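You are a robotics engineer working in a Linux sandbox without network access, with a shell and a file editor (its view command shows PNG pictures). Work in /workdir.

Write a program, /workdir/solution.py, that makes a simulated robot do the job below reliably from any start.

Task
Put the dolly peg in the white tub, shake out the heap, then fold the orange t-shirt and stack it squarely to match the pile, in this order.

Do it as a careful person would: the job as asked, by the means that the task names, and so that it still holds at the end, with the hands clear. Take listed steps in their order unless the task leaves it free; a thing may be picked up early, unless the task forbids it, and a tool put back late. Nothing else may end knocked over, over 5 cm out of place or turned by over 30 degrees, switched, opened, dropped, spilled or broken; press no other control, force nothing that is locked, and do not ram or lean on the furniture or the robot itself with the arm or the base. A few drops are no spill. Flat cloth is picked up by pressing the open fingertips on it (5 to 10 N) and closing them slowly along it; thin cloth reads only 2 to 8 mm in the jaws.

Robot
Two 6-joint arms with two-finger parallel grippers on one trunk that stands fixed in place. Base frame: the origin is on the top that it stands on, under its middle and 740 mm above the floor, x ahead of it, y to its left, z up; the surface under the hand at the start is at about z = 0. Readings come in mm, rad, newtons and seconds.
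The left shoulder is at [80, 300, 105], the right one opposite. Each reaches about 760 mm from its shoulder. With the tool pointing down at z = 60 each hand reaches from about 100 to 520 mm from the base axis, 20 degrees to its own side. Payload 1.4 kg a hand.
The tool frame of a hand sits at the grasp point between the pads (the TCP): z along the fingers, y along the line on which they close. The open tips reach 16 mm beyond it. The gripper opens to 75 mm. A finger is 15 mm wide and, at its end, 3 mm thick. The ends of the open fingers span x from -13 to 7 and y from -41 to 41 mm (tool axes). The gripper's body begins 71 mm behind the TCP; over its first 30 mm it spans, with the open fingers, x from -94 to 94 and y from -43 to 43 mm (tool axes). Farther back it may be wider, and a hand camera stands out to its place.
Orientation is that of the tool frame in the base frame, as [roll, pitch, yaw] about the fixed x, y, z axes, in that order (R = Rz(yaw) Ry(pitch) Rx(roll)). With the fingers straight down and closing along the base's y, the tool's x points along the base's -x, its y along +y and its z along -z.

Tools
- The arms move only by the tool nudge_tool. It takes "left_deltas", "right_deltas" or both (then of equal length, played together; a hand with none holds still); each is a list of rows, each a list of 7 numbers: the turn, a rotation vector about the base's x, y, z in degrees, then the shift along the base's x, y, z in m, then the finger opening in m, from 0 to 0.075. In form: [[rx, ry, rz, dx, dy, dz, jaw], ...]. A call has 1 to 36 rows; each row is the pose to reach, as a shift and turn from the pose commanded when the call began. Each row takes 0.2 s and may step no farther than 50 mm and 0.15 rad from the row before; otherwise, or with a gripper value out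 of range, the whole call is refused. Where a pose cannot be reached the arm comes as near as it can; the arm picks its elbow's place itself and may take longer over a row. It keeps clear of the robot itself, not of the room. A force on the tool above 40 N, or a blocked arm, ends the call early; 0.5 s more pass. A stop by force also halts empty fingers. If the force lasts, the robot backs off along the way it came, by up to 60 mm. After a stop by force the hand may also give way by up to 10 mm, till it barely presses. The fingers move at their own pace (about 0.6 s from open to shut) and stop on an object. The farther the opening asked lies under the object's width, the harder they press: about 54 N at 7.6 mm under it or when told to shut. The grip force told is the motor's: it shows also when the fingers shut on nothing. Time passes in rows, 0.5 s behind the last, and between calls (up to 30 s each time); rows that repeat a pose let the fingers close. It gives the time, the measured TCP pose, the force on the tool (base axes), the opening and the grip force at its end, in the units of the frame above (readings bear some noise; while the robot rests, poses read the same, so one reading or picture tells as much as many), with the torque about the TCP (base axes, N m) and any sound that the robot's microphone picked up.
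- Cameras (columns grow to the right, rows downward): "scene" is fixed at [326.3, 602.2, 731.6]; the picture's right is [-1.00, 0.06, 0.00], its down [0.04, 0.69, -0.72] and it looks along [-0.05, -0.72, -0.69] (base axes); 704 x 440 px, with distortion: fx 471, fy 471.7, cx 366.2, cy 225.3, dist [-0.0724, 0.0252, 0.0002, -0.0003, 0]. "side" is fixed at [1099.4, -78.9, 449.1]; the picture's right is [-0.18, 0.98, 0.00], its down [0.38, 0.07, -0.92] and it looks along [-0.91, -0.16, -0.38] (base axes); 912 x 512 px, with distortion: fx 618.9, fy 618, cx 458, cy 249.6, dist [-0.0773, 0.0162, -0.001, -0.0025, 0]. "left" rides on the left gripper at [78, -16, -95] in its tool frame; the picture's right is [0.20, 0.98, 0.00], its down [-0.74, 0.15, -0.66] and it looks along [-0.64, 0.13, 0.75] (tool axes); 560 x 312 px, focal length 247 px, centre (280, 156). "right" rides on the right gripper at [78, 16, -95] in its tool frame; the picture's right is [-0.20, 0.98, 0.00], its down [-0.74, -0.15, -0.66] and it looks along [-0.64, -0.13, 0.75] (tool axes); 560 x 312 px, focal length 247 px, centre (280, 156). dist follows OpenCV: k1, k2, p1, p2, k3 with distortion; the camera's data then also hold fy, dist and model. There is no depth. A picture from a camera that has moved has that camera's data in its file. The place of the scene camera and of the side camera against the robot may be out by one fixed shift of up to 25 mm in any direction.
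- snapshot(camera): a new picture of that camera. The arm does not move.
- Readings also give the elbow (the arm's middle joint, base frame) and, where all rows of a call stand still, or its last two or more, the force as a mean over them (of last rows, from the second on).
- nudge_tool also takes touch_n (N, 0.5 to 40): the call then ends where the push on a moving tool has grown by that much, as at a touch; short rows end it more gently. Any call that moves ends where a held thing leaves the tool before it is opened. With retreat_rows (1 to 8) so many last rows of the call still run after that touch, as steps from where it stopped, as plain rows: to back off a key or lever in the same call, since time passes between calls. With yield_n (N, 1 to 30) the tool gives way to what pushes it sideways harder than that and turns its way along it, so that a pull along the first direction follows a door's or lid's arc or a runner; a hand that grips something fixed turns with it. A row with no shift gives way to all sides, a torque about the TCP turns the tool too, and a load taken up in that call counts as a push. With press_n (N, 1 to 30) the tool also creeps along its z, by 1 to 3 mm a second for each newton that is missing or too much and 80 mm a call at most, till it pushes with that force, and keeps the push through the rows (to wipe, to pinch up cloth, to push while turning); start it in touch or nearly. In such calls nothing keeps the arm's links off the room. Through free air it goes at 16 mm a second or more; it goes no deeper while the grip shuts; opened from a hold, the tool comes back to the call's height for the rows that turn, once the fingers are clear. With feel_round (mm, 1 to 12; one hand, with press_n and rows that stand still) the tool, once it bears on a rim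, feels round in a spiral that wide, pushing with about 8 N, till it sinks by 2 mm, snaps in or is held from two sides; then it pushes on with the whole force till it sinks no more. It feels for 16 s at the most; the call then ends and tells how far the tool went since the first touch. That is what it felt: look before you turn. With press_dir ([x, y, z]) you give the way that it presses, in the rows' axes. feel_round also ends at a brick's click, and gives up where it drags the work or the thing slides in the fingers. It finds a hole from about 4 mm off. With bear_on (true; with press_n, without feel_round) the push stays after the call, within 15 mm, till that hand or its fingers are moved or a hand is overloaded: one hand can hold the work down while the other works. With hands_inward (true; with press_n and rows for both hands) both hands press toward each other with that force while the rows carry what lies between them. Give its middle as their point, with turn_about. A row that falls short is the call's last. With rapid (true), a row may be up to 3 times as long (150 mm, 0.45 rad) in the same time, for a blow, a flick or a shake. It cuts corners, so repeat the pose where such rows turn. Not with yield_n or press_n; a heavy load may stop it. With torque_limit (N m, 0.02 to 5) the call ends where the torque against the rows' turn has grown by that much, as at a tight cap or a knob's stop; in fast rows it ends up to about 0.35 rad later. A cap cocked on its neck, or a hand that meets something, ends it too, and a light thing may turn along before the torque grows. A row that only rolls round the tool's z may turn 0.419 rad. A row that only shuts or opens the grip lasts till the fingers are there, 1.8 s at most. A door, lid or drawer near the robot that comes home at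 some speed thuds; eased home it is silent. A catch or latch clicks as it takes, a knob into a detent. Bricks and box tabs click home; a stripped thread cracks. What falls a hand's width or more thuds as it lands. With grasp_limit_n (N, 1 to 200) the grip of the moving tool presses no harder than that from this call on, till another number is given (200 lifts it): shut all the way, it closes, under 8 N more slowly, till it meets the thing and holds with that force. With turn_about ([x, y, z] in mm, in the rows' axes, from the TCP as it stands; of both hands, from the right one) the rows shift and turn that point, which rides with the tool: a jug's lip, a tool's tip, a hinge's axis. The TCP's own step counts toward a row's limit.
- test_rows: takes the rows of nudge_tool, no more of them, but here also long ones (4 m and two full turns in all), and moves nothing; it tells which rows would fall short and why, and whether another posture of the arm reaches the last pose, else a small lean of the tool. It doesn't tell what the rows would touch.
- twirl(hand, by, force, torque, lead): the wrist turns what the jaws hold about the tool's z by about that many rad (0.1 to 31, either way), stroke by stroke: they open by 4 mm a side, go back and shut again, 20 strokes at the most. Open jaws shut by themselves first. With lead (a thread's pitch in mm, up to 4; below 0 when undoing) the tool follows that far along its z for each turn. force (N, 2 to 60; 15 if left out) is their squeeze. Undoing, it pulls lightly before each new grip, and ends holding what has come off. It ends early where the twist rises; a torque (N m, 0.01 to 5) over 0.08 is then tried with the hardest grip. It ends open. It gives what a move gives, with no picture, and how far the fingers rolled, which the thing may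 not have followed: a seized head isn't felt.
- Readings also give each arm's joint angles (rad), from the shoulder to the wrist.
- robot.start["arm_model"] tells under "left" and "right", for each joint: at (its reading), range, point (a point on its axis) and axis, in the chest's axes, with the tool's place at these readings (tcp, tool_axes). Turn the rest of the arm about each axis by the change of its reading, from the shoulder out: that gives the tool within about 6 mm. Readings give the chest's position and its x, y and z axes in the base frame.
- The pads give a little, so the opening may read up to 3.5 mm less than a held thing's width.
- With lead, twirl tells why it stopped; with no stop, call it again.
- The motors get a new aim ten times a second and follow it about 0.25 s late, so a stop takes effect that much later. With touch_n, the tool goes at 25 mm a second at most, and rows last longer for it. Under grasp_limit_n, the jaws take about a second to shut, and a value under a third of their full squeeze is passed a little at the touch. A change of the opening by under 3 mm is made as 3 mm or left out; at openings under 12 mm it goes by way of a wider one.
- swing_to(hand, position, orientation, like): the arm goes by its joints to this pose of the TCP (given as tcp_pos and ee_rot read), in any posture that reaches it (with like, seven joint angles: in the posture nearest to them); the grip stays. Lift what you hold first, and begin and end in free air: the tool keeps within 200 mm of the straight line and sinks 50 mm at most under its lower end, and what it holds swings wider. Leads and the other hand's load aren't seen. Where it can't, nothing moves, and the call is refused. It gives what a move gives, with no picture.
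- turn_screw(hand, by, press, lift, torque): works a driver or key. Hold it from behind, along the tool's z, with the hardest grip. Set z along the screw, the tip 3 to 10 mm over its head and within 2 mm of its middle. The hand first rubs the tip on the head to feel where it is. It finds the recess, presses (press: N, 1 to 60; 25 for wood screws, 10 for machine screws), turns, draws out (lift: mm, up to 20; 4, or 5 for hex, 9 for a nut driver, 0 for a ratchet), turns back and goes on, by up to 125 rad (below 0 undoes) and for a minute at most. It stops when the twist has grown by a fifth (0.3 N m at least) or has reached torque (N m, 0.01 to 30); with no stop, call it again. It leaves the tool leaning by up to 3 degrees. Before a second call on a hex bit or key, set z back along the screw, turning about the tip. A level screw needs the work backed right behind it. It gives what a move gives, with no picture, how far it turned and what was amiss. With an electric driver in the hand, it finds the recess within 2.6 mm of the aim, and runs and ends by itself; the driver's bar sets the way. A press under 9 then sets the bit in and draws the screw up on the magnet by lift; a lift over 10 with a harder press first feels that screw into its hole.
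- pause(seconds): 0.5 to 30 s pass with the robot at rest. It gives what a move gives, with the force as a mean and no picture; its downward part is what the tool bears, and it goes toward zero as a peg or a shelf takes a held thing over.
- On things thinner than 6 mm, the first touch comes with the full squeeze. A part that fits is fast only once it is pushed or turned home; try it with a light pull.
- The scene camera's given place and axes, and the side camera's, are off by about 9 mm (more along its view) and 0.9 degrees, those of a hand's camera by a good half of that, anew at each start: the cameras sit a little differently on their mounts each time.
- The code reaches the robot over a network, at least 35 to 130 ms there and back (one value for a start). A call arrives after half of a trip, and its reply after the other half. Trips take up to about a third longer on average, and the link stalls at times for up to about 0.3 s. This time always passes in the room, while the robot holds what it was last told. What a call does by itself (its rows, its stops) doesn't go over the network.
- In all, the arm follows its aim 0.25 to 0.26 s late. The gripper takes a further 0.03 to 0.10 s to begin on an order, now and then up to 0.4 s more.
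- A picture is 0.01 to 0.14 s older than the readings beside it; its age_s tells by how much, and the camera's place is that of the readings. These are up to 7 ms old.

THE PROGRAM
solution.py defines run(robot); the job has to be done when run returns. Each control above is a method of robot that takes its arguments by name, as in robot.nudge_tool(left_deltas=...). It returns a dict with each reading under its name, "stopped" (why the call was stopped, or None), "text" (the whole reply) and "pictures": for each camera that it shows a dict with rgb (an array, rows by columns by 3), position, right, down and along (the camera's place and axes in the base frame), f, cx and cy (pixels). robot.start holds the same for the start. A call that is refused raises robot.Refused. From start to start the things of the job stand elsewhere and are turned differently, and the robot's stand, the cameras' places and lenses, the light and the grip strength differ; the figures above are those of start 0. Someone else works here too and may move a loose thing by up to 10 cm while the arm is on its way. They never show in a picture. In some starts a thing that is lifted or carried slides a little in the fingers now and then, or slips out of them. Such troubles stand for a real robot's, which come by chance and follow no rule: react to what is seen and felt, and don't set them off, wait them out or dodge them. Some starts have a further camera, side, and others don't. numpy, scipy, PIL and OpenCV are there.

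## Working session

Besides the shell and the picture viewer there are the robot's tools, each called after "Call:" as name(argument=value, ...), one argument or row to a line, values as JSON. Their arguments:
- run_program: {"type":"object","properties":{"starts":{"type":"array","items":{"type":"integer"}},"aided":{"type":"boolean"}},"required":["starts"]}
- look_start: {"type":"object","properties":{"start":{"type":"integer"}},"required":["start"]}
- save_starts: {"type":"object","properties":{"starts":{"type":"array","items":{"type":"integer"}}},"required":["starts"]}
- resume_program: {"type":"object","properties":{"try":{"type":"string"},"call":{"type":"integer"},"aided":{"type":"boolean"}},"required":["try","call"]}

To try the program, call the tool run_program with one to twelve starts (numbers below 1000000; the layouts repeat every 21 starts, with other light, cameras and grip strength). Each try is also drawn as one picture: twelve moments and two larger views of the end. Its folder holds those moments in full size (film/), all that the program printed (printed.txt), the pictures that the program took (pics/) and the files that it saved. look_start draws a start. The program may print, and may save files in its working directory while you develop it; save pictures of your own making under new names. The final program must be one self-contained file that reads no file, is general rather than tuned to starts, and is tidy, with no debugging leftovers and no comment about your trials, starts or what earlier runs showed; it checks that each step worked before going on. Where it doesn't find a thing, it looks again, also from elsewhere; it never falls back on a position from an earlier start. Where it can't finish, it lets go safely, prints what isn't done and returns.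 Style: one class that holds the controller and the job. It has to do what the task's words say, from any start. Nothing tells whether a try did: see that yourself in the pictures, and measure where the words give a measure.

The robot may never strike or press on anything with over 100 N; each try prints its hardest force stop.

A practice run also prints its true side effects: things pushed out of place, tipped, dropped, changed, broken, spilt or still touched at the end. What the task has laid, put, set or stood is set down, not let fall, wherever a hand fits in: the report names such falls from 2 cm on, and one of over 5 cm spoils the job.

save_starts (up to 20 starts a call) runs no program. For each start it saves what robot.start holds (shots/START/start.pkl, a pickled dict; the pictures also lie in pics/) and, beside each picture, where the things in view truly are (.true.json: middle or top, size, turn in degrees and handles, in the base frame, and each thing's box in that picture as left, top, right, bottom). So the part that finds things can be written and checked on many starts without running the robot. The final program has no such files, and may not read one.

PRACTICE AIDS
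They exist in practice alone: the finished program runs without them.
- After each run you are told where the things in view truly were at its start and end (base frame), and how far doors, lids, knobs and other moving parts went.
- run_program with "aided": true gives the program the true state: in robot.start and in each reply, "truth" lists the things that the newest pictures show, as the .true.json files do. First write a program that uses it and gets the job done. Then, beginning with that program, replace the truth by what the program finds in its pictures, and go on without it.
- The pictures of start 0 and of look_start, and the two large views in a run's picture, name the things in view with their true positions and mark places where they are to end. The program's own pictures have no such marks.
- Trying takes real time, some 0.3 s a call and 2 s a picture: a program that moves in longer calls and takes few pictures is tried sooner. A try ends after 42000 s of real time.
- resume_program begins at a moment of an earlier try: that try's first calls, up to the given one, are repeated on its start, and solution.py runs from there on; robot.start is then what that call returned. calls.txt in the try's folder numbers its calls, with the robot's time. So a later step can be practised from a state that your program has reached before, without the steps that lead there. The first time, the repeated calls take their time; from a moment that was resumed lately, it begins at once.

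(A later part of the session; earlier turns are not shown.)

```bash
cd /workdir; cat src/30_vision.py src/40_peg.py
```

```text
    # ---- Cameras ----

    def view(self, hand):
        picture = self.robot.snapshot(camera=hand)['pictures'][hand]
        rgb = cv2.GaussianBlur(picture['rgb'].astype(np.float32), (0, 0), 0.7)
        return {'hand': hand, 'rgb': rgb * self.balance[hand], 'reading': self.reading(hand),
                'shut': self.width(hand) < 1, 'arms': [self.balls(h, self.joints(h)) for h in HANDS]}

    @staticmethod
    def mount(hand, error):
        """Place and axes (right, down, along) of a hand's camera in the tool frame."""
        s = SIDE[hand]
        axes = Job.euler('ZYX', PI / 2 - s * 0.2043, 0, 0) @ Job.euler('ZYX', 0, 0, -0.7168)
        return np.array([78, -16 * s, -95]) + error[9:12], Rotation.from_rotvec(error[6:9]).as_matrix() @ axes

    def camera(self, hand, reading, error):
        point, axes = self.forward(hand, reading + error[:6])
        shift, turn = self.mount(hand, error)
        return point + axes @ shift, axes @ turn

    def eye(self, view):
        return self.camera(view['hand'], view['reading'], self.error[view['hand']])

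    def project(self, view, points):
        centre, axes = self.eye(view)
        seen = (points - centre) @ axes
        pixels = CENTRE + FOCAL * seen[..., :2] / np.maximum(seen[..., 2:], 1)
        return np.where(seen[..., 2:] > 1, pixels, -1e4)

    @staticmethod
    def tint(rgb, plus, minus):
        return (rgb[..., plus] - rgb[..., minus]) / (rgb.sum(-1) + 30)

    def table_edges(self, view):
        """Two points (edge number, column, row) of each table edge that a view shows."""
        green, red = self.tint(view['rgb'], 1, 0), view['rgb'][..., 0]
        level, across, found = np.median(green[green > 0.02]), np.arange(-36, 36, 0.5), []
        (right, left, near), rng = TABLE, np.random.default_rng(0)
        for edge, (first, last, outward) in enumerate((((near, right, 0), (1100, right, 0), (0, -1, 0)),
                                                       ((near, left, 0), (1100, left, 0), (0, 1, 0)),
                                                       ((near, right, 0), (near, left, 0), (-1, 0, 0)))):
            points = np.linspace(first, last, 200)
            pixels = self.project(view, points)
            inside = (abs(pixels - CENTRE) < CENTRE + 25).all(1)
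            if inside.sum() < 5:
                continue
            start, end = pixels[inside][[0, -1]]
            along = (end - start) / np.linalg.norm(end - start)
            normal = np.array([-along[1], along[0]])
            normal *= np.sign(normal @ (self.project(view, points[inside][0] + outward) - start))
            steps = []
            for s in np.arange(0, np.linalg.norm(end - start), 4):
                scan = (start + s * along + across[:, None] * normal - 0.5).T[::-1]
                g, r = (map_coordinates(layer, scan, order=1, cval=np.nan) for layer in (green, red))
                for j in 12 + np.nonzero((g[12:-13] > 0.35 * level) & (g[13:-12] <= 0.35 * level))[0]:
                    if (g[j - 11:j - 4].min() > 0.5 * level and g[j + 5:j + 11].max() < -0.02
                            and r[j:j + 6].max() > r[j - 10:j - 5].mean() + 15):
                        rise = np.clip(np.diff(r[j - 4:j + 5]), 0, None) ** 2
                        steps.append((s, np.average(across[j - 4:j + 4] + 0.25, weights=rise)))
            if len(steps) < 12:
                continue
            s, off = np.array(steps).T
            pairs = [p for p in rng.choice(len(s), (60, 2)) if abs(s[p[0]] - s[p[1]]) > 15]
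            fits = [abs(off - np.polyval(np.polyfit(s[p], off[p], 1), s)) < 1 for p in pairs]
            good = max(fits, key=np.sum, default=s < 0)
            if good.sum() >= 12:
                line = np.polyfit(s[good], off[good], 1)
                for at in s[good].mean() + s[good].std() * np.array([-1, 1]):
                    found.append((edge, *(start + at * along + np.polyval(line, at) * normal)))
        return found

    def find_fingers(self, hand, views):
        """Keeps the outline of the shut fingers, which are dark in every view; gives their tip's pixel."""
        light = np.median([np.maximum(self.tint(v['rgb'], 1, 0) * 12, self.tint(v['rgb'], 0, 2) * 4)
                           for v in views], 0)
        _, labels = cv2.connectedComponents(cv2.morphologyEx(np.uint8(light < 0.45), cv2.MORPH_OPEN, np.ones((2, 2))))
        mask = labels == labels[280, 280]
        rows, columns = np.nonzero(mask[100:, 250:310])
        top = rows < rows.min() + 3
        self.fingers[hand] = cv2.dilate(np.uint8(mask), np.ones((9, 9))) > 0
        return np.array([250.5 + columns[top].mean(), 100.0 + rows.min()])

    def calibrate(self):
        """Finds the joints' offsets and the cameras' seats from the table's edges and the fingertips."""
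        views = []
        self.move(self.shifted(dict.fromkeys(HANDS, 120 * UP)), dict.fromkeys(HANDS, 0.0), step=60)
        for postures in [dict.fromkeys(HANDS, q) for q in CALIBRATION] + SURVEY[:1]:
            self.move(postures, step=90, hold=3)
            views += [self.view(h) for h in HANDS]
        self.fit_calibration(views)

    def fit_calibration(self, views):
        tips, seen = {}, {}
        for hand in HANDS:
            own = [v for v in views if v['hand'] == hand]
            mat = np.median([np.nanmedian(self.from_above(v, v['rgb'])[40:380, 60:450], (0, 1)) for v in own], 0)
            self.balance[hand] = np.float32(MAT / mat)
            for v in own:
                v['rgb'] *= self.balance[hand]
            tips[hand] = self.find_fingers(hand, own)
            seen[hand] = np.array([[*v['reading'], *e] for v in own for e in self.table_edges(v)]).reshape(-1, 9)
        spread = np.r_[np.tile([0.012, 0.01, 0.012, 0.03, 0.03, 0.03, 0.006, 0.006, 0.006, 3, 3, 3], 2), 8, 8, 8, 0.01]

        def misses(x):
            table, turn, out = TABLE + x[24:27], self.euler('ZYX', x[27], 0, 0), []
            anchors = np.array([[0, table[0], 0], [0, table[1], 0], [table[2], 0, 0]]) @ turn.T
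            for hand, error in zip(HANDS, x[:24].reshape(2, 12)):
                shift, axes = self.mount(hand, error)
                tip = (APEX - shift) @ axes
                out.append(CENTRE + FOCAL * tip[:2] / tip[2] - tips[hand])
                edge = seen[hand][:, 6].astype(int)
                centre, axes = self.camera(hand, seen[hand][:, :6], error)
                line = np.einsum('nji,nj->ni', axes, np.cross(anchors[edge] - centre, turn.T[edge // 2]))
                out.append(((line[:, :2] * (seen[hand][:, 7:] - CENTRE)).sum(1) + FOCAL * line[:, 2])
                           / np.hypot(line[:, 0], line[:, 1]))
            return np.concatenate(out)

        x = np.zeros(28)
        for scale in (4.0, 0.7):
            x = least_squares(lambda y: np.r_[np.arcsinh(misses(y) / scale) * scale / 0.7, y / spread],
                              x, x_scale=spread).x
        self.error = dict(zip(HANDS, x[:24].reshape(2, 12)))
        self.table = np.append(TABLE + x[24:27], x[27])
        for hand in HANDS:
            self.goal[hand] = self.command[hand] - self.lead[hand] + self.error[hand][:6]
        return misses(x)

    def from_above(self, view, layer, height=3.0):
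        """A layer of a view, drawn on the map's grid as if all lay at one height; NaN where it is unseen."""
        rows, columns = np.indices(GRID)
        points = np.dstack([ORIGIN[0] + CELL * columns, ORIGIN[1] + CELL * rows, np.full(GRID, height)])
        pixels = np.float32(self.project(view, points) - 0.5)
        return cv2.remap(np.float32(layer), pixels[..., 0], pixels[..., 1], cv2.INTER_LINEAR, borderValue=(np.nan,) * 3)

    def hidden(self, view):
        """The pixels of a view that show the robot itself."""
        rgb, (centre, axes) = view['rgb'], self.eye(view)
        if view['shut']:
            mask = np.uint8(self.fingers[view['hand']])
        else:
            grey = (self.tint(rgb, 1, 0) < 0.03) & (abs(self.tint(rgb, 0, 2)) < 0.15) & (rgb.sum(2) < 330)
            _, labels = cv2.connectedComponents(cv2.morphologyEx(np.uint8(grey), cv2.MORPH_OPEN, np.ones((3, 3))))
            mask = cv2.dilate(np.uint8(np.isin(labels, labels[240:][labels[240:] > 0])), np.ones((7, 7)))
        for hand, balls in zip(HANDS, view['arms']):
            first = 13 if hand == view['hand'] else 0
            for ball, radius in zip(balls[first:], RADII[first:]):
                depth = (ball - centre) @ axes[:, 2]
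                if depth > 0.5 * np.linalg.norm(ball - centre):
                    cv2.circle(mask, np.int32(self.project(view, ball)).tolist(), int(FOCAL * (radius + 12) / depth), 1, -1)
        return mask > 0

    def colours(self, view):
        """Masks of a view for the mat, pale wood, the orange cloth, white and blue."""
        rgb = np.minimum(view['rgb'], 255 * self.balance[view['hand']].min())
        warm, green = self.tint(rgb, 0, 2), self.tint(rgb, 1, 0)
        mat = (green > 0.022) & (abs(warm) < 0.1)
        light = rgb.sum(2) / (np.median(rgb[mat].sum(1)) if mat.sum() > 3000 else 300)
        mat &= light < 1.45
        return {'mat': mat, 'wood': ~mat & (warm > 0.075) & (light > 0.8), 'orange': (warm > 0.15) & (green < -0.01),
                'white': ~mat & (abs(warm) <= 0.075) & (light > 0.75), 'pale': (warm < 0.13) & (light > 1.15),
                'blue': (warm < -0.1) & (self.tint(rgb, 2, 1) > 0.04)}

    def chart(self, views, kinds, height=3.0):
        """Map of the table: 1 where the views show one of these colours, 0 where not, NaN where unseen."""
        rows, columns = np.indices(GRID)
        x, y = ORIGIN[0] + CELL * columns, ORIGIN[1] + CELL * rows
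        total, weights = np.zeros(GRID), np.zeros(GRID)
        for view in views:
            colours, centre = self.colours(view), self.eye(view)[0]
            shown = np.where(self.hidden(view), np.nan, np.any([colours[k] for k in kinds], 0))
            layer = self.from_above(view, shown, height)
            weight = np.isfinite(layer) / ((x - centre[0]) ** 2 + (y - centre[1]) ** 2 + centre[2] ** 2) ** 2
            total, weights = total + weight * np.nan_to_num(layer), weights + weight
        across = y - self.table[3] * x
        total[(across < self.table[0] + 14) | (across > self.table[1] - 14)] = 0
        return total / np.where(weights > 0, weights, np.nan)

    @staticmethod
    def outlines(chart, least=300.0):
        """Outlines (mm) of the patches of a map, the largest first."""
        found = cv2.findContours(np.uint8(chart > 0.5), cv2.RETR_EXTERNAL, cv2.CHAIN_APPROX_NONE)[0]
        found = [np.float32(ORIGIN + CELL * c[:, 0]) for c in found]
        return sorted((c for c in found if cv2.contourArea(c) > least), key=cv2.contourArea, reverse=True)

    def box(self, outline):
        """Centre, length, width and the heading of the long side of the least rectangle round an outline."""
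        centre, (a, b), angle = cv2.minAreaRect(outline)
        along = (np.radians(angle) + (PI / 2 if b > a else 0)) % PI
        return {'centre': np.array(centre), 'length': max(a, b) + CELL, 'width': min(a, b) + CELL, 'along': along}

    def overlook(self, hand, spot, height, pixel=(280, 70)):
        """A posture from which the camera looks steeply down on a spot and shows it at a pixel."""
        ray = np.append((np.array(pixel) - CENTRE) / FOCAL, 1)
        target, seed = np.append(spot, 0), np.array([0.0, 0.3, 1.2, 1.2, 1.1, 1.6])
        error = np.append(np.zeros(6), self.error[hand][6:])

        def misses(q):
            centre, axes = self.camera(hand, q, error)
            sight = (target - centre) / np.linalg.norm(target - centre)
            return np.r_[(centre - target - height * UP) * [1, 1, 2], 900 * (axes @ ray / np.linalg.norm(ray) - sight),
                         25 * (q - seed)]

        return least_squares(misses, seed, bounds=(LOW + [0.15, 0.15, 0.65, 0.15, 0.15, 0.15], HIGH - 0.15)).x

    def survey(self):
        """Views of the working area from both hands."""
        self.rise(HANDS)
        for hand in list(self.adrift):
            self.regain(hand)
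        views = []
        for postures in SURVEY[::-1]:
            self.move(postures, dict.fromkeys(HANDS, 0.0), step=90, hold=3)
            views += [self.view(h) for h in HANDS]
        return views

    # ---- The peg and the tub ----

    def find_peg(self, views):
        for outline in self.outlines(self.chart(views, ['wood'], 9.0)):
            peg = self.box(outline)
            if 70 < peg['length'] < 150 and peg['width'] < 38:
                return peg
        return None

    def find_tub(self, views):
        white = cv2.morphologyEx(np.nan_to_num(self.chart(views, ['white'], 24.0)), cv2.MORPH_OPEN, np.ones((3, 3)))
        for outline in self.outlines(white, 3000):
            tub = self.box(outline)
            if 120 < tub['length'] < 190 and 85 < tub['width'] < 145 and cv2.contourArea(cv2.convexHull(outline)) > 11000:
                self.blocks['tub'] = {**tub, 'height': 45.0}
                return tub
        return None

    def search(self, name, find, spot=None, height=330.0):
        """Looks for a thing with the right hand: above the spot where it was last seen, then over the table."""
        spots = [] if spot is None else [spot]
        for spot in spots + [(x, y) for x in (500, 700, 300) for y in (-260, -60)]:
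            self.rise(['right'])
            views = []
            for pixel in ((160, 110), (400, 110)):
                self.move({'right': self.overlook('right', spot, height, pixel)}, step=90, hold=3)
                views.append(self.view('right'))
            thing = find(views)
            if thing is not None:
                return thing
        raise RuntimeError(f'the {name} was not found')

    def across(self, thing, height):
        """The right hand's posture at a height over a long thing, to close across it."""
        outward = self.heading(thing['centre'] - [BASE_X, -BASE_Y])
        heading = thing['along'] + PI * (np.cos(thing['along'] - outward) > 0.25)
        return self.posture('right', np.append(thing['centre'], height), self.tool(heading))

    def take_peg(self, peg):
        """Closes the right hand on the peg; gives the tool's height at the grasp, or None."""
        self.move({'right': self.across(peg, 150.0)}, {'right': 75.0}, step=90)
        for _ in range(4):
            self.move({'right': self.across(peg, 100.0)}, hold=2)
            seen = self.find_peg([self.view('right')])
            if seen is None or np.linalg.norm(seen['centre'] - peg['centre']) > 120:
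                return None
            moved, peg = np.linalg.norm(seen['centre'] - peg['centre']), seen
            if moved < 12:
                break
        self.move({'right': self.across(peg, 70.0)}, {'right': 36.0}, rows=2, hold=1)
        self.settle(['right'])
        self.touch_down({'right': self.across(peg, TIP + 14)}, 22.0)
        self.move(self.shifted({'right': (self.place('right')[2] + 2 - self.aim('right')[0][2]) * UP}))
        self.send({'right': [self.command['right']] * 3}, {'right': [0.0] * 3}, grasp_limit_n=25)
        height = self.place('right')[2]
        self.rise(['right'], 110.0)
        return height if 8 < self.width('right') < 24 else None

    def put_peg_in_tub(self):
        tub = self.search('tub', self.find_tub)
        peg = None
        for _ in range(5):
            peg = self.search('peg', self.find_peg, None if peg is None else peg['centre'])
            if np.linalg.norm(peg['centre'] - tub['centre']) < 45:
                return tub
            height = self.take_peg(peg)
            if height is not None:
                tub = self.search('tub', self.find_tub, tub['centre'])
                self.move({'right': self.across(tub, 150.0)}, step=60)
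                self.move({'right': self.across(tub, 95.0)})
                self.settle(['right'])
                if self.width('right') > 8:
                    self.touch_down({'right': self.across(tub, height + 18)}, 18.0)
                    self.set_jaws({'right': 30.0})
                    peg = tub
            self.rise(['right'])
            self.send({'right': [self.command['right']]}, {'right': [0.0]}, grasp_limit_n=200)
            tub = self.search('tub', self.find_tub, tub['centre'])
        raise RuntimeError('the peg did not get into the tub')
```

```bash
cd /workdir; cat src/50_cloth.py src/60_unfold.py
```

```text
    # ---- Handling cloth ----

    def cloth(self, views):
        """The outline of the orange shirt."""
        found = self.outlines(self.chart(views, ['orange'], 5.0), 4000)
        if not found:
            raise RuntimeError('the shirt was not found')
        return found[0]

    def spot(self, tip, out, offset, axes):
        """A grasp at an offset from a tip of the outline; out leads off the cloth there."""
        out = out / np.linalg.norm(out)
        return {'tip': np.array(tip, float), 'out': out, 'offset': offset - self.depth * out, 'axes': axes}

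    def closing(self, hand, point, line):
        """Upright tool axes that close along a line, with the camera on the side that suits the arm."""
        natural = self.heading(point - [BASE_X, SIDE[hand] * BASE_Y]) + PI - 0.45 * SIDE[hand]
        camera = self.heading(line) + PI / 2
        return self.tool(camera + PI * (np.cos(camera - natural) < 0))

    @staticmethod
    def leaning(axes, lean):
        """Tool axes tipped so that the fingers point toward a level vector, by its length in rad."""
        return Rotation.from_rotvec([lean[1], -lean[0], 0]).as_matrix() @ axes

    def fingertips(self, hand):
        point, axes = self.aim(hand)
        return point + TIP * axes[:, 2]

    def grasps(self, spots, height):
        return self.postures({h: np.append(s['tip'] + s['offset'], height) for h, s in spots.items()},
                             {h: s['axes'] for h, s in spots.items()}, level=True, ahead=TIP)

    def rim(self, view, height):
        """The points of the shirt's outline that a view shows."""
        chart = self.chart([view], ['orange'], height)
        rim = (chart > 0.5) & (cv2.dilate(np.uint8(chart <= 0.5), np.ones((3, 3))) > 0)
        return ORIGIN + CELL * np.argwhere(rim)[:, ::-1]

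    def refind(self, hand, spot, height):
        """Finds the tip of a spot anew from close by; the flatter the camera looks at it, the less that counts."""
        view = self.view(hand)
        sight = self.eye(view)[0] - np.append(spot['tip'], height)
        trust = np.interp(sight[2] / np.linalg.norm(sight), [0.5, 0.75], [0, 1])
        points = self.rim(view, height + 5) - spot['tip']
        points = points[np.linalg.norm(points, axis=1) < 50]
        if len(points) >= 10:
            score = points @ spot['out'] - (points @ spot['out'][::-1].dot(np.diag([-1, 1]))) ** 2 / 80
            spot['tip'] = spot['tip'] + trust * points[score > score.max() - 1.5].mean(0)
        elif trust > 0.5:
            raise Mishap('the cloth is not where it was seen')

    def pinch(self, spots, opening, height=0.0):
        """Presses open fingertips on the cloth, closes them along it and lifts it a little."""
        def raised(by):
            return self.shifted(dict.fromkeys(spots, by * UP), grasps)

        def pressed(postures):
            return {h: q + self.load(h, q, -PINCH * UP) for h, q in postures.items()}

        grasps = self.grasps(spots, height)
        high, low = raised(130), raised(55)
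        self.move({h: [high[h], low[h]] for h in spots}, dict.fromkeys(spots, 75.0), step=70, hold=2)
        for hand, spot in spots.items():
            self.refind(hand, spot, height)
        grasps = self.grasps(spots, height)
        self.move(raised(35), dict.fromkeys(spots, opening), rows=2, hold=1)
        legs = raised(16), raised(8), raised(3), pressed(raised(3))
        self.move({h: [leg[h] for leg in legs] for h in spots}, step=22, hold=1)
        for _ in range(3):
            self.move(pressed(self.shifted({h: (self.place(h) - self.forward(h, grasps[h])[0]) * UP for h in spots}, grasps)))
            try:
                self.move({h: self.goal[h] for h in spots}, dict.fromkeys(spots, 0.0), rows=3, hold=1)
                return self.carry(raised(25))
            except Mishap:
                if not self.state['stopped'] or max(self.jaw[h] for h in spots) == 0:
                    raise
        raise Mishap('the cloth keeps leaving the fingers')

    def carry(self, ways, step=45.0, hold=0):
        """Moves hands that hold cloth."""
        self.move(ways, step=step, hold=hold)
        if min(self.width(h) for h in ways) < 0.4:
            raise Mishap('the cloth is not in the fingers')

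    def course(self, waypoints, axes=None):
        """Postures that take the fingertips through waypoints (each a point for every hand).

        The tools keep near to the axes, which are given once or for each waypoint, else near to their present ones.
        """
        near, ways = self.goal, {h: [] for h in waypoints[0]}
        axes = axes or self.axes()
        for points, wanted in zip(waypoints, axes if isinstance(axes, list) else [axes] * len(waypoints)):
            near = self.postures(points, wanted, near=near, ahead=TIP)
            for hand in ways:
                ways[hand].append(near[hand])
        return ways

    def release(self, opening=45.0, away=None):
        """Lets go of cloth that the hands have brought down, and leaves it upward or by a level shift for each."""
        away = away or dict.fromkeys(HANDS, np.zeros(2))
        self.move({h: self.goal[h] for h in away}, dict.fromkeys(away, opening), hold=1)
        low, high = (self.shifted({h: np.append(part * away[h], z) for h in away}) for part, z in ((0.7, 10), (1, 65)))
        self.move({h: [low[h], high[h]] for h in away})

    def pair(self, x, z, span, y=MIDDLE, turn=0.0):
        """Points for the two hands, a span apart round a middle, side by side unless they are turned."""
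        return {h: np.append([x, y] + SIDE[h] * span / 2 * self.unit(PI / 2 + turn), z) for h in HANDS}

    def axes(self):
        return {h: self.aim(h)[1] for h in HANDS}

    def facing(self, lean, turn=0.0, twist=0.0):
        """Tools side by side that lean toward each other, with the cameras outside, or twisted round toward the robot."""
        return {h: self.tool(SIDE[h] * (PI / 2 + twist) + turn, lean * np.cos(twist)) for h in HANDS}

    def stretch(self):
        """Draws the hands apart until the cloth between them is taut; gives their distance."""
        for _ in range(16):
            span = self.place('left')[1] - self.place('right')[1]
            if self.aim('left')[0][1] - self.aim('right')[0][1] > span + 15:
                break
            self.carry(self.shifted({h: np.array([0, 13.0 * SIDE[h], 0]) for h in HANDS}))
        return span

    def shake(self):
        high = {h: self.goal[h] for h in HANDS}
        low = self.shifted(dict.fromkeys(HANDS, np.array([-30.0, 0, -70])))
        self.carry({h: [low[h], low[h], high[h], high[h]] * 2 for h in HANDS}, step=140)

    # ---- Shaking out and spreading ----

    def tip_spot(self, hand, tip, centre):
        out = (tip - centre) / np.linalg.norm(tip - centre)
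        return self.spot(tip, out, -16 * out, self.closing(hand, tip, out[::-1] * [-1, 1]))

    def take_tips(self, left, right):
        self.pinch({'left': self.tip_spot('left', left, right), 'right': self.tip_spot('right', right, left)}, 40.0)

    def take_heap(self, outline, anew):
        """Takes the cloth by its two farthest tips or, anew, by one of them and the tip that stands out between.

        Where they lie close, one is first drawn away.
        """
        hull = cv2.convexHull(outline)[:, 0].astype(float)
        apart = np.linalg.norm(hull[:, None] - hull, axis=-1)
        tips = hull[list(np.unravel_index(apart.argmax(), apart.shape))]
        if anew:
            apex = hull[abs((hull - tips[0]) @ self.unit(self.heading(tips[1] - tips[0]) + PI / 2)).argmax()]
            tips = [apex, max(tips, key=lambda p: np.linalg.norm(p - apex))]
        left, right = sorted(tips, key=lambda p: -p[1] - 0.3 * p[0])
        if np.linalg.norm(left - right) > 350 or anew:
            return self.take_tips(left, right)
        self.move({'right': PARK}, step=90)
        self.pinch({'left': self.tip_spot('left', left, right)}, 40.0)
        toward = np.array([480.0, 160.0]) - right
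        left = right + 390 * toward / np.linalg.norm(toward)
        self.carry(self.course([{'left': np.append(left, 50)}]))
        self.move({'right': SURVEY[1]['right']}, step=90, hold=3)
        outline = self.cloth([self.view('right')])
        right = outline[np.linalg.norm(outline - left, axis=1).argmax()]
        self.pinch({'right': self.tip_spot('right', right, left)}, 40.0)

    def hang(self, height, span):
        """Holds the cloth up, draws it taut from a span between the hands and shakes it; gives their distance."""
        left, right = (self.fingertips(h) for h in HANDS)
        first, turn = np.linalg.norm((left - right)[:2]), self.wrap(self.heading(left - right) - PI / 2)
        way, axes = [], []
        if max(left[2], right[2]) < 100:
            way, axes = [{h: self.fingertips(h) + 100 * UP for h in HANDS}], [self.axes()]
        for part in np.linspace(0, 1, 2 + int(abs(turn) / 0.5))[1:]:
            x, y, z, wide = (1 - part) * np.r_[(left + right)[:2] / 2, 150, first] + part * np.array([330, MIDDLE, height, span])
            way.append(self.pair(x, z, wide, y, (1 - part) * turn))
            axes.append(self.facing(0.3, (1 - part) * turn))
        self.carry(self.course(way, axes), step=70)
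        span = self.stretch()
        self.shake()
        return span

    def unwind(self, upper, span):
        """Shakes the cloth as it hangs from one hand, so that what is wound round its held edge falls open."""
        lower = HANDS[upper == 'left']
        below = np.array([350, 30 + SIDE[lower] * 0.28 * span, 490 - 0.75 * span])
        ways = self.course([{upper: np.array([x, 30 + SIDE[upper] * 0.17 * span, z]), lower: below}
                            for x, z in ((385, 490), (315, 400))], self.facing(0.3))
        self.carry({h: way[0] for h, way in ways.items()}, step=70)
        self.carry({h: [low, low, high, high] * 2 for h, (high, low) in ways.items()}, step=140)

    def shake_out(self):
        """Shakes the held cloth and lays it down, drawing it toward the robot."""
        span = self.hang(425, np.linalg.norm(self.place('left') - self.place('right')))
        for hand in HANDS:
            self.unwind(hand, span)
        self.carry(self.course([self.pair(330, 425, span - 10)], self.facing(0.3)), step=70)
        self.shake()
        way = ((530, 320), (510, 250), (390, 120), (265, 20), (215, 5))
        self.carry(self.course([self.pair(x, z, span, 15) for x, z in way], self.facing(0.3)))
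        self.release()

    def find_hem(self, outline):
        """The corners of the hem where it lies flat (left, right, as seen from the neck), or None."""
        points = outline.astype(float)
        corners = [int(np.linalg.norm(points - c, axis=1).argmin()) for c in cv2.approxPolyDP(outline, 5, True)[:, 0]]
        best, least = None, 1.0
        for first in corners:
            ring = np.roll(points, -first, 0) - points[first]
            for last in (np.array(corners) - first) % len(points):
                width = np.linalg.norm(ring[last])
                if not (270 < width < 345 and 45 < last < len(ring) - 90):
                    continue
                along = ring[last] / width
                inward = np.array([along[1], -along[0]])
                sides = np.array([ring[-45], ring[last + 45] - ring[last]])
                sides /= np.linalg.norm(sides, axis=1)[:, None]
                fault = (abs(ring[:last] @ inward).max() / 28) ** 2 + ((1 - sides @ inward) / 0.3).sum()
                if fault < least:
                    best, least = (points[first], points[first] + ring[last]), fault
        return best

    @staticmethod
    def corners(outline, out):
        """The corners (left, right, looking outward) of the end of an outline to which out leads."""
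        left = out[::-1] * [-1, 1]
        return [outline[(outline @ (out + side * left)).argmax()].astype(float) for side in (1, -1)]

    def face_up(self, views, outline):
        """Whether the star on the shirt's front shows."""
        inside = cv2.fillPoly(np.zeros(GRID, np.uint8), [np.int32((outline - ORIGIN) / CELL)], 1)
        inside = cv2.distanceTransform(inside, cv2.DIST_L2, 3) * CELL > 30
        stars = [inside & (self.chart([view], ['pale'], 5.0) > 0.5) for view in views]
        return max(star.sum() for star in stars) * CELL ** 2 > 700

    def take_corners(self, corners, opening, inward, twist=0.0, height=0.0):
        """Takes two corners (left, right, looking outward), with the hands facing each other.

        The grasps lie inward from their edge and from the sides.
        """
        left = (corners[0] - corners[1]) / np.linalg.norm(corners[0] - corners[1])
        out, sides = left[::-1] * [1, -1], [(corners[0], left), (corners[1], -left)]
        sides = sides if left @ [0.6, 1] > 0 else sides[::-1]
        lean = 0.25 if np.linalg.norm(corners[0] - corners[1]) > 240 else 0.5
        axes = self.facing(lean, self.heading(sides[0][1]) - PI / 2, twist)
        self.pinch({hand: self.spot(tip, side + out, -inward[0] * out - inward[1] * side, axes[hand])
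                    for hand, (tip, side) in zip(HANDS, sides)}, opening, height)

    def spread(self, sideways):
        """Shakes the shirt by its hem and lays it down, drawing it toward the robot or to the right; gives that way.

        Taken up again from the side, the shirt has changed hands and so comes to lie on its other face.
        """
        span = self.hang(455, 250.0)
        if sideways:
            way = ((360, 50, 445, 0.5), (375, 60, 430, 1.0), (380, 85, 390, 1.45), (375, 115, 290, 1.5),
                   (360, 100, 200, 1.5), (350, 20, 105, 1.5), (345, -40, 30, 1.5), (345, -65, 8, 1.5))
        else:
            way = ((510, 95, 455, 0), (615, 95, 425, 0), (600, 95, 370, 0), (470, 85, 245, 0), (330, 70, 115, 0),
                   (220, 58, 30, 0), (172, MIDDLE, 8, 0))
        self.carry(self.course([self.pair(x, z, span, y, turn) for x, y, z, turn in way],
                               [self.facing(0.3, turn, self.P['hem'][2] * (z < 150)) for *_, z, turn in way]))
        self.release()
        return self.unit(PI + way[-1][3])

    def put_down(self):
        """After a mishap: lays out across the table what a hand still holds, and lets go."""
        held = [h for h in HANDS if self.jaw[h] == 0 and self.width(h) > 0.4]
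        try:
            if len(held) == 1 and self.aim(held[0])[0][2] > 100:
                hand, other = held[0], HANDS[held[0] == 'left']
                self.move({other: PARK}, step=90)
                way = [{hand: np.array([370, MIDDLE + SIDE[hand] * y, z])}
                       for y, z in ((-70, 380), (-70, 250), (110, 80), (200, 8))]
                self.move(self.course(way, self.facing(0.3)), step=45)
            elif held:
                self.move(self.course([{h: np.append(self.fingertips(h)[:2], 8) for h in held}]), step=45)
            self.release()
        except Mishap:
            self.set_jaws(dict.fromkeys(HANDS, 45.0))

    def lies_flat(self, outline):
        shirt = self.measure(outline)
        return 280 < shirt['width'] < 340 and shirt['length'] > 385 and cv2.contourArea(outline) > 118000

    def flatten(self):
        """Shakes the shirt out and spreads it until it lies flat on its face with the neck far; gives its outline."""
        drawn, shakes, spreads = None, 0, 0
        for _ in range(14):
            try:
                views = self.survey()
                outline = self.cloth(views)
                neck_far = drawn is not None and drawn[0] < -0.7
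                face_up = neck_far and self.face_up(views, outline)
                if neck_far and not face_up and self.lies_flat(outline):
                    return outline
                hem = self.find_hem(outline) if drawn is None else self.corners(outline, drawn)
                if shakes and spreads < 5 and hem and 240 < np.linalg.norm(hem[0] - hem[1]) < 350:
                    spreads, self.depth = spreads + 1, 3.0 * (spreads % 3)
                    self.take_corners(hem, *self.P['hem'])
                    drawn = None
                    drawn = self.spread(face_up)
                else:
                    drawn, spreads = None, 0
                    self.take_heap(outline, shakes % 2)
                    self.shake_out()
                    shakes += 1
            except Mishap:
                self.put_down()
        raise RuntimeError('the shirt did not come to lie flat')
```

```bash
cd /workdir; cat src/70_fold.py src/80_pile.py src/90_job.py; cat solution.py
```

```text
    # ---- Folding ----

    def measure(self, outline):
        """The frame of a shirt that lies with its neck far: the hem's middle, the axes (left, ahead), the outline in them."""
        points, turn = outline.astype(float), 0.0
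        for _ in range(3):
            axes = np.array([self.unit(turn + PI / 2), self.unit(turn)])
            u, v = axes @ points.T
            collar = np.mean([points[(v + 0.15 * side * u).argmax()] for side in (1, -1)], 0)
            band = (v > v.min() + 60) & (v < v.min() + 160)
            middle = (u[band].min() + u[band].max()) / 2
            sides = [np.median(u[band & side]) for side in (u > middle, u < middle)]
            turn = self.heading(collar - np.array([np.mean(sides), v.min() + 110]) @ axes)
        hem = np.median(v[(v < v.min() + 60) & (abs(u - middle) < 70)])
        return {'origin': np.array([np.mean(sides), hem]) @ axes, 'axes': axes,
                'width': sides[0] - sides[1], 'length': collar @ axes[1] - hem}

    def turn_over(self, ends, swing):
        """Carries the held edge in an arc to its ends, tipping the tools back toward the fold by an angle."""
        starts, waypoints, axes = {h: self.fingertips(h)[:2] for h in ends}, [], []
        for part in np.linspace(0, 1, 7)[2:]:
            waypoints.append({})
            axes.append({})
            for hand, end in ends.items():
                way = end - starts[hand]
                z = 0.35 * np.linalg.norm(way) * np.sin(PI * part) + 14 * part
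                waypoints[-1][hand] = np.append(starts[hand] + way * (1 - np.cos(PI * part)) / 2, z)
                axes[-1][hand] = self.leaning(self.aim(hand)[1], -swing * part * way / np.linalg.norm(way))
        self.carry(self.course(waypoints, axes), step=30, hold=1)

    def fold_corner(self, outline, shirt, hand):
        """Folds a corner of the hem in over the back."""
        out, ahead = shirt['axes'] * [[SIDE[hand]], [1]]
        corner = outline[(outline @ (out - ahead)).argmax()]
        opening, inward, along = self.P['corner']
        spot = self.spot(corner, out - ahead, inward[1] * ahead - inward[0] * out, self.closing(hand, corner, ahead if along else out))
        self.move({HANDS[hand == 'left']: PARK}, step=90)
        self.pinch({hand: spot}, opening)
        held = spot['tip'] + spot['offset'] - (0 if along else 10) * out
        self.turn_over({hand: held - (2 * ((held - shirt['origin']) @ out - 94) - 8) * out}, 0.0 if along else 0.7)
        self.release(25.0, {hand: -25 * out})

    def fold_sleeve(self, outline, shirt, hand):
        """Folds one side over the back by its sleeve."""
        out, ahead = shirt['axes'] * [[SIDE[hand]], [1]]
        u, v = np.array([out, ahead]) @ (outline - shirt['origin']).T
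        top, under = (outline[np.where(v > 200, u + slant * v, -1e3).argmax()].astype(float) for slant in (0.5, -1.0))
        if self.P['sleeve'] == 'top':
            spot = self.spot(top, out + 0.5 * ahead, -22 * out - 15 * ahead, self.closing(hand, top, out))
        else:
            spot = self.spot(top + self.P['sleeve'] * (under - top), out - 0.4 * ahead, -16 * out, self.closing(hand, top, out))
        self.move({HANDS[hand == 'left']: PARK}, step=90)
        self.pinch({hand: spot}, 30.0)
        held = spot['tip'] + spot['offset'] - 15 * out
        self.turn_over({hand: held - (2 * ((held - shirt['origin']) @ out - 92) - 8) * out}, 0.7)
        for _ in range(3):
            u, v = np.array([out, ahead]) @ (self.rim(self.view(hand), 15.0) - shirt['origin']).T
            edge = u[(abs(v - shirt['length'] + 100) < 40) & (u > 50) & (u < 170)]
            self.log('    edge', len(edge) and np.percentile(edge, [30, 70]))
            if len(edge) < 10 or np.percentile(edge, 70) < 98:
                break
            self.carry(self.shifted({hand: np.append(-min(2 * (np.percentile(edge, 70) - 92), 60) * out, 0)}), step=20)
        self.release(25.0, {hand: -35 * out})

    def fold_hem(self, outline, length):
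        """Folds the hem's end of the strip up over the back, leaving a length to the collar."""
        ahead = self.unit(self.wrap(2 * self.box(outline)['along']) / 2)
        left = ahead[::-1] * [-1, 1]
        opening, inward, twist = self.P['half']
        self.take_corners(self.corners(outline, -ahead), opening, inward, twist)
        v = outline @ ahead
        across = (outline @ left)[v > v.max() - 160]
        line, ends = v.max() - length, {}
        for hand in HANDS:
            held = self.fingertips(hand)[:2] @ ahead + 10 * np.cos(twist)
            ends[hand] = (2 * line - held - 10) * ahead + ((across.min() + across.max()) / 2 + SIDE[hand] * 72) * left
        self.log('    hem', *[I(self.fingertips(h)[:2]) + I(ends[h]) for h in HANDS], round(v.max()))
        self.turn_over(ends, 0.0)
        self.release(25.0, dict.fromkeys(HANDS, 35 * np.cos(twist) * ahead))

    def take_fold(self, outline, out, height=0.0):
        """Takes the folded shirt by the corners of its fold; gives the distance of the hands."""
        self.take_corners(self.corners(outline, out), *self.P['fold'], height)
        return np.linalg.norm(self.fingertips('left') - self.fingertips('right'))

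    def draw_near(self, outline):
        """Slides the folded shirt toward the robot, which makes room for the pile."""
        span = self.take_fold(outline, self.unit(PI))
        self.carry(self.course([self.pair(x, z, span, y) for x, y, z in ((260, 25, 22), (165, 10, 18), (140, 10, 10))],
                               self.facing(0.5, 0.0, self.P['fold'][2])), step=30)
        self.release(40.0, dict.fromkeys(HANDS, np.array([-15.0, 0])))

    def lay_on(self, pile, span):
        """Lifts the held fold until the shirt hangs, and draws it over the pile's collar end to its far edge."""
        turn = self.wrap(pile['along'] - PI)
        edge = pile['centre'] + pile['length'] / 2 * self.unit(pile['along'])
        x, y = np.mean([self.fingertips(h)[:2] for h in HANDS], 0)
        way = [self.pair(0.6 * x + 130, 130, span, y), self.pair(0.3 * x + 220, 270, span, y)]
        axes = [self.facing(0.55)] * 2
        last = pile['length'] - 14
        for along, z, lean in ((-70, 238, 0), (0, 238, 0), (75, 205, 0), (140, 145, 0), (last - 25, 88, -0.2), (last, 62, -0.4)):
            x, y = edge + along * self.unit(turn)
            way.append(self.pair(x, z, span, y, turn))
            axes.append({h: self.leaning(a, lean * self.unit(turn)) for h, a in self.facing(0.55, turn, self.P['fold'][2] * (z < 150)).items()})
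        self.carry(self.course(way, axes), step=25, hold=1)
        self.settle(HANDS)
        self.release(35.0, {h: 25 * self.unit(turn) + 15 * self.unit(turn + SIDE[h] * PI / 2) for h in HANDS})

    # ---- The pile ----

    def find_pile(self, views, known=None):
        """The pile, with the heading of its collar: near to that of a known one, else away from the star on its top."""
        known = known or {'colours': ['blue'], 'height': PILE, 'along': None}
        collar = known['along']
        for outline in self.outlines(self.chart(views, known['colours'], known['height'] - 8), 15000):
            pile = self.box(outline)
            if 200 < pile['length'] < 320 and 165 < pile['width'] < 270:
                inside = cv2.fillConvexPoly(np.zeros(GRID, np.uint8), np.int32((cv2.convexHull(outline) - ORIGIN) / CELL), 1)
                star = np.argwhere((self.chart(views, ['white'], PILE) > 0.5) & (cv2.erode(inside, np.ones((15, 15))) > 0))
                if collar is None and len(star) > 50:
                    collar = self.heading(pile['centre'] - ORIGIN - CELL * star.mean(0)[::-1])
                if collar is not None:
                    return {**known, **pile, 'along': collar + self.wrap(4 * (pile['along'] - collar)) / 4}
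        return None

    def astray(self, thing, centre, along):
        """Roughly how far the edges of a thing lie from those at a pose."""
        return np.hypot(np.linalg.norm(thing['centre'] - centre), 120 * self.wrap(thing['along'] - along))

    def plan_stroke(self, pile, centre, along, pushed):
        """The first of a few straight strokes that take the pile to a pose: hand, start, end, the fingers' heading.

        A stroke drags on the top or pushes on a side; the pile follows the fingertip like a trailer.
        Points in the plane are complex numbers here.
        """
        rng, half = np.random.default_rng(0), np.array([pile['length'], pile['width']]) / 2
        ring = np.exp(2j * PI * np.arange(24) / 24)
        ring = half[0] * np.clip(1.42 * ring.real, -1, 1) + 1j * half[1] * np.clip(1.42 * ring.imag, -1, 1)
        far = self.astray(pile, centre, along)
        longest, weights = min(22, 5 + far / 4), (0.15, 0.2, 0.25, 0.3, 1.0) if far > 150 else (0.5, 0.5, 1.0)
        hands = HANDS if pushed else HANDS[1:]
        bases = np.array([[BASE_X + 1j * SIDE[h] * BASE_Y] for h in hands])

        def crowded(points, room):
            return np.maximum(room - self.headroom(np.stack([points.real, points.imag, 0 * points.real], -1), 0), 0)

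        def rate(plans):
            middle, turn, cost, strokes = complex(*pile['centre']), np.full(len(plans), pile['along']), 0, []
            for (a, b, c, d), weight in zip(plans.transpose(1, 2, 0), weights):
                collar = np.exp(1j * turn)
                if pushed:
                    a, b = np.array([a, b]) / np.maximum(abs(a), abs(b))
                    inward = -collar * np.where(abs(a) > abs(b), a, 1j * b)
                    grip = a * (half[0] - 28) + 1j * b * (half[1] - 28) - 28 * inward / collar
                    step, tip = 0.45 * longest * (1 + d) * inward * np.exp(0.2j * c), middle + grip * collar
                    start, finger = tip - 40 * inward, inward * np.exp(1j * np.angle((tip - bases) / inward).clip(-1, 1))
                    cost += crowded(start[:, None], 40)
                else:
                    grip, step = a * (half[0] - 42) + 1j * b * (half[1] - 36), longest * (c + 1j * d)
                    start = tip = middle + grip * collar
                    finger = (tip - bases) / abs(tip - bases)
                    cost += 3 * np.maximum(abs(a), abs(b)) ** 4 + 4 * np.maximum((step / finger[0]).real, 0)
                reach = np.max([abs(p - 130 * finger - bases) + 130 for p in (start, tip + 5 * step)], 0)
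                strokes.append((reach, start, tip + 5 * step, np.angle(finger)))
                over = reach.min(0) - REACH
                cost += 20 * (len(strokes) == 1) * np.maximum(3 - abs(step), 0)
                cost += 5 * np.maximum(over, 0) + np.maximum(over + 50, 0) * (0.2 * (not pushed) + abs(step) / 60) + 0.1 * abs(step)
                for _ in range(5):
                    arm = grip * np.exp(1j * turn)
                    swing = (arm.conj() * step).imag / (GYRATION ** 2 + abs(arm) ** 2)
                    middle, turn = middle + step - 1j * swing * arm, turn + swing
                    cost += 3 * crowded(middle[:, None] + np.exp(1j * turn)[:, None] * ring, 28)
                cost += weight * np.hypot(abs(middle - complex(*centre)), 120 * self.wrap(turn - along))
            return cost, strokes[0]

        best = rng.uniform(-1, 1, (1000, len(weights), 4))
        for spread in 0.5 * 0.92 ** np.arange(36):
            plans = np.r_[best, best[rng.integers(len(best), size=400)] + rng.normal(0, spread, (400, *best[0].shape))].clip(-1, 1)
            cost, first = rate(plans)
            best = plans[np.argsort(cost)[:20]]
        reach, start, end, headings = (part[..., cost.argmin()] for part in first)
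        return hands[reach.argmin()], *(np.array([p.real, p.imag]) for p in (start, end)), headings[reach.argmin()]

    def stroke(self, pile, hand, start, end, heading, pushed):
        """Draws shut fingertips along, just above the table or pressed on the pile's top, where they hold only if steep."""
        def posture(point, z):
            return self.posture(hand, np.append(point, z), axes, ahead=TIP)

        ahead, axes = (end - start) / np.linalg.norm(end - start), self.euler('ZYZ', heading, PI / 2 + (0.75 if pushed else 1.1), -1.9 * SIDE[hand])
        height, lift, press = (0.0, 7.0, 0.0) if pushed else (pile['height'], -1.0, PRESS)
        if pushed:
            self.blocks['pile'] = pile
            axes = self.forward(hand, posture(start + 40 * ahead, lift))[1]
            del self.blocks['pile']
        self.move({HANDS[hand == 'left']: PARK}, step=90)
        self.move({hand: [posture(start, z) for z in (150, height + 40)]}, {hand: 0.0}, step=90, hold=1)
        self.touch_down({hand: posture(start, height + 16)}, 22.0)
        point, turned = self.forward(hand, self.joints(hand))
        if point[2] + TIP * turned[2, 2] > height + 22:
            raise Mishap('the fingers have come down on something else')
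        height = point[2] + TIP * turned[2, 2] + lift
        way = [posture(p, height) for p in np.linspace(start, end, 2 + int(np.linalg.norm(end - start) / 50))]
        loaded = [q + self.load(hand, q, np.append(PULL * ahead, -press)) for q in way]
        self.move({hand: [way[0] + self.load(hand, way[0], -press * UP), *loaded]}, step=14, hold=1)
        back = end - 20 * pushed * ahead
        self.move({hand: [way[-1], posture(back, height + 40), posture(back, 150)]}, step=45)
        if hand == 'left':
            self.move({hand: PARK}, step=90)

    def look_at_pile(self, pile):
        return self.search('pile', lambda views: self.find_pile(views, pile), pile['centre'])

    def move_pile(self, pile, centre, along, within, pushed):
        """Brings the pile to a pose, stroke by stroke; gives it as it is seen there."""
        del self.blocks['pile']
        for _ in range(14):
            if self.astray(pile, centre, along) < within:
                break
            try:
                self.stroke(pile, *self.plan_stroke(pile, centre, along, pushed), pushed)
            except Mishap:
                self.rise(HANDS)
            pile = self.look_at_pile(pile)
        self.blocks['pile'] = pile
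        return pile

    # ---- The job ----

    def attempt(self, step, *arguments):
        """Does a step on the shirt's outline; after a mishap, lets go, looks anew and grasps a little deeper."""
        for depth in (0.0, 7.0, 12.0):
            self.depth = depth
            try:
                return step(self.cloth(self.survey()), *arguments)
            except Mishap:
                self.put_down()
        raise Mishap('the shirt keeps escaping the fingers')

    def fold(self, outline, pile):
        """Folds the flat shirt to the pile's size and draws it near."""
        shirt = self.measure(outline)
        for hand in HANDS[::-1]:
            if self.P.get('corner'):
                self.attempt(self.fold_corner, shirt, hand)
            self.attempt(self.fold_sleeve, shirt, hand)
        self.attempt(self.fold_hem, pile['length'] - 20)
        self.attempt(self.draw_near)

    def stack(self, home):
        """Brings the pile within reach of both hands, lays the folded shirt on it and pushes it back."""
        self.blocks['shirt'] = {**self.box(self.cloth(self.survey())), 'height': 15.0}
        pile = self.move_pile(home, np.array([495.0, 15.0]), PI - 0.15, 25, False)
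        del self.blocks['shirt']
        self.lay_on(pile, self.attempt(self.take_fold, self.unit(PI)))
        self.survey()
        pile = self.look_at_pile({**pile, 'colours': ['blue', 'orange'], 'height': PILE + 14})
        self.move_pile(pile, home['centre'], home['along'], 28, True)
import sys,traceback; sys.path.insert(0,'/workdir/dev')
from base import *
class D(Dev):
    def lay_on(s,p,span):
        s.log('LAY',I(p['centre']),round(np.degrees(p['along'])),round(span)); s.snap('side'); Job.lay_on(s,p,span); s.tell('laid')
    def survey(s):
        if time.time()-s.t0>3300: raise RuntimeError('dev time')
        v=Job.survey(s); s.log('LOOK',s.n,sys._getframe(1).f_code.co_name); s.snap('side'); s.shirt(); return v
    def measure(s,o):
        m=Job.measure(s,o); s.log('MEASURE',I(m['origin']),m['axes'][1],I([m['width'],m['length'],cv2.contourArea(o)])); return m
def run(robot):
    j=D(robot); j.P=variant(); j.log('P',j.P)
    try:
        j.calibrate(); j.put_peg_in_tub(); home=j.look_at_pile(j.search('pile',j.find_pile,V(700,-200))); j.home=j.blocks['pile']=home; j.log('HOME',I(home['centre']),round(np.degrees(home['along'])),I([home['length'],home['width']]))
        j.fold(j.flatten(),home)
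        j.stack(home); j.tell('end')
    except Exception as e: print(j.n,repr(e)); j.log(traceback.format_exc()); j.snap('scene','side')
    j.store()
```

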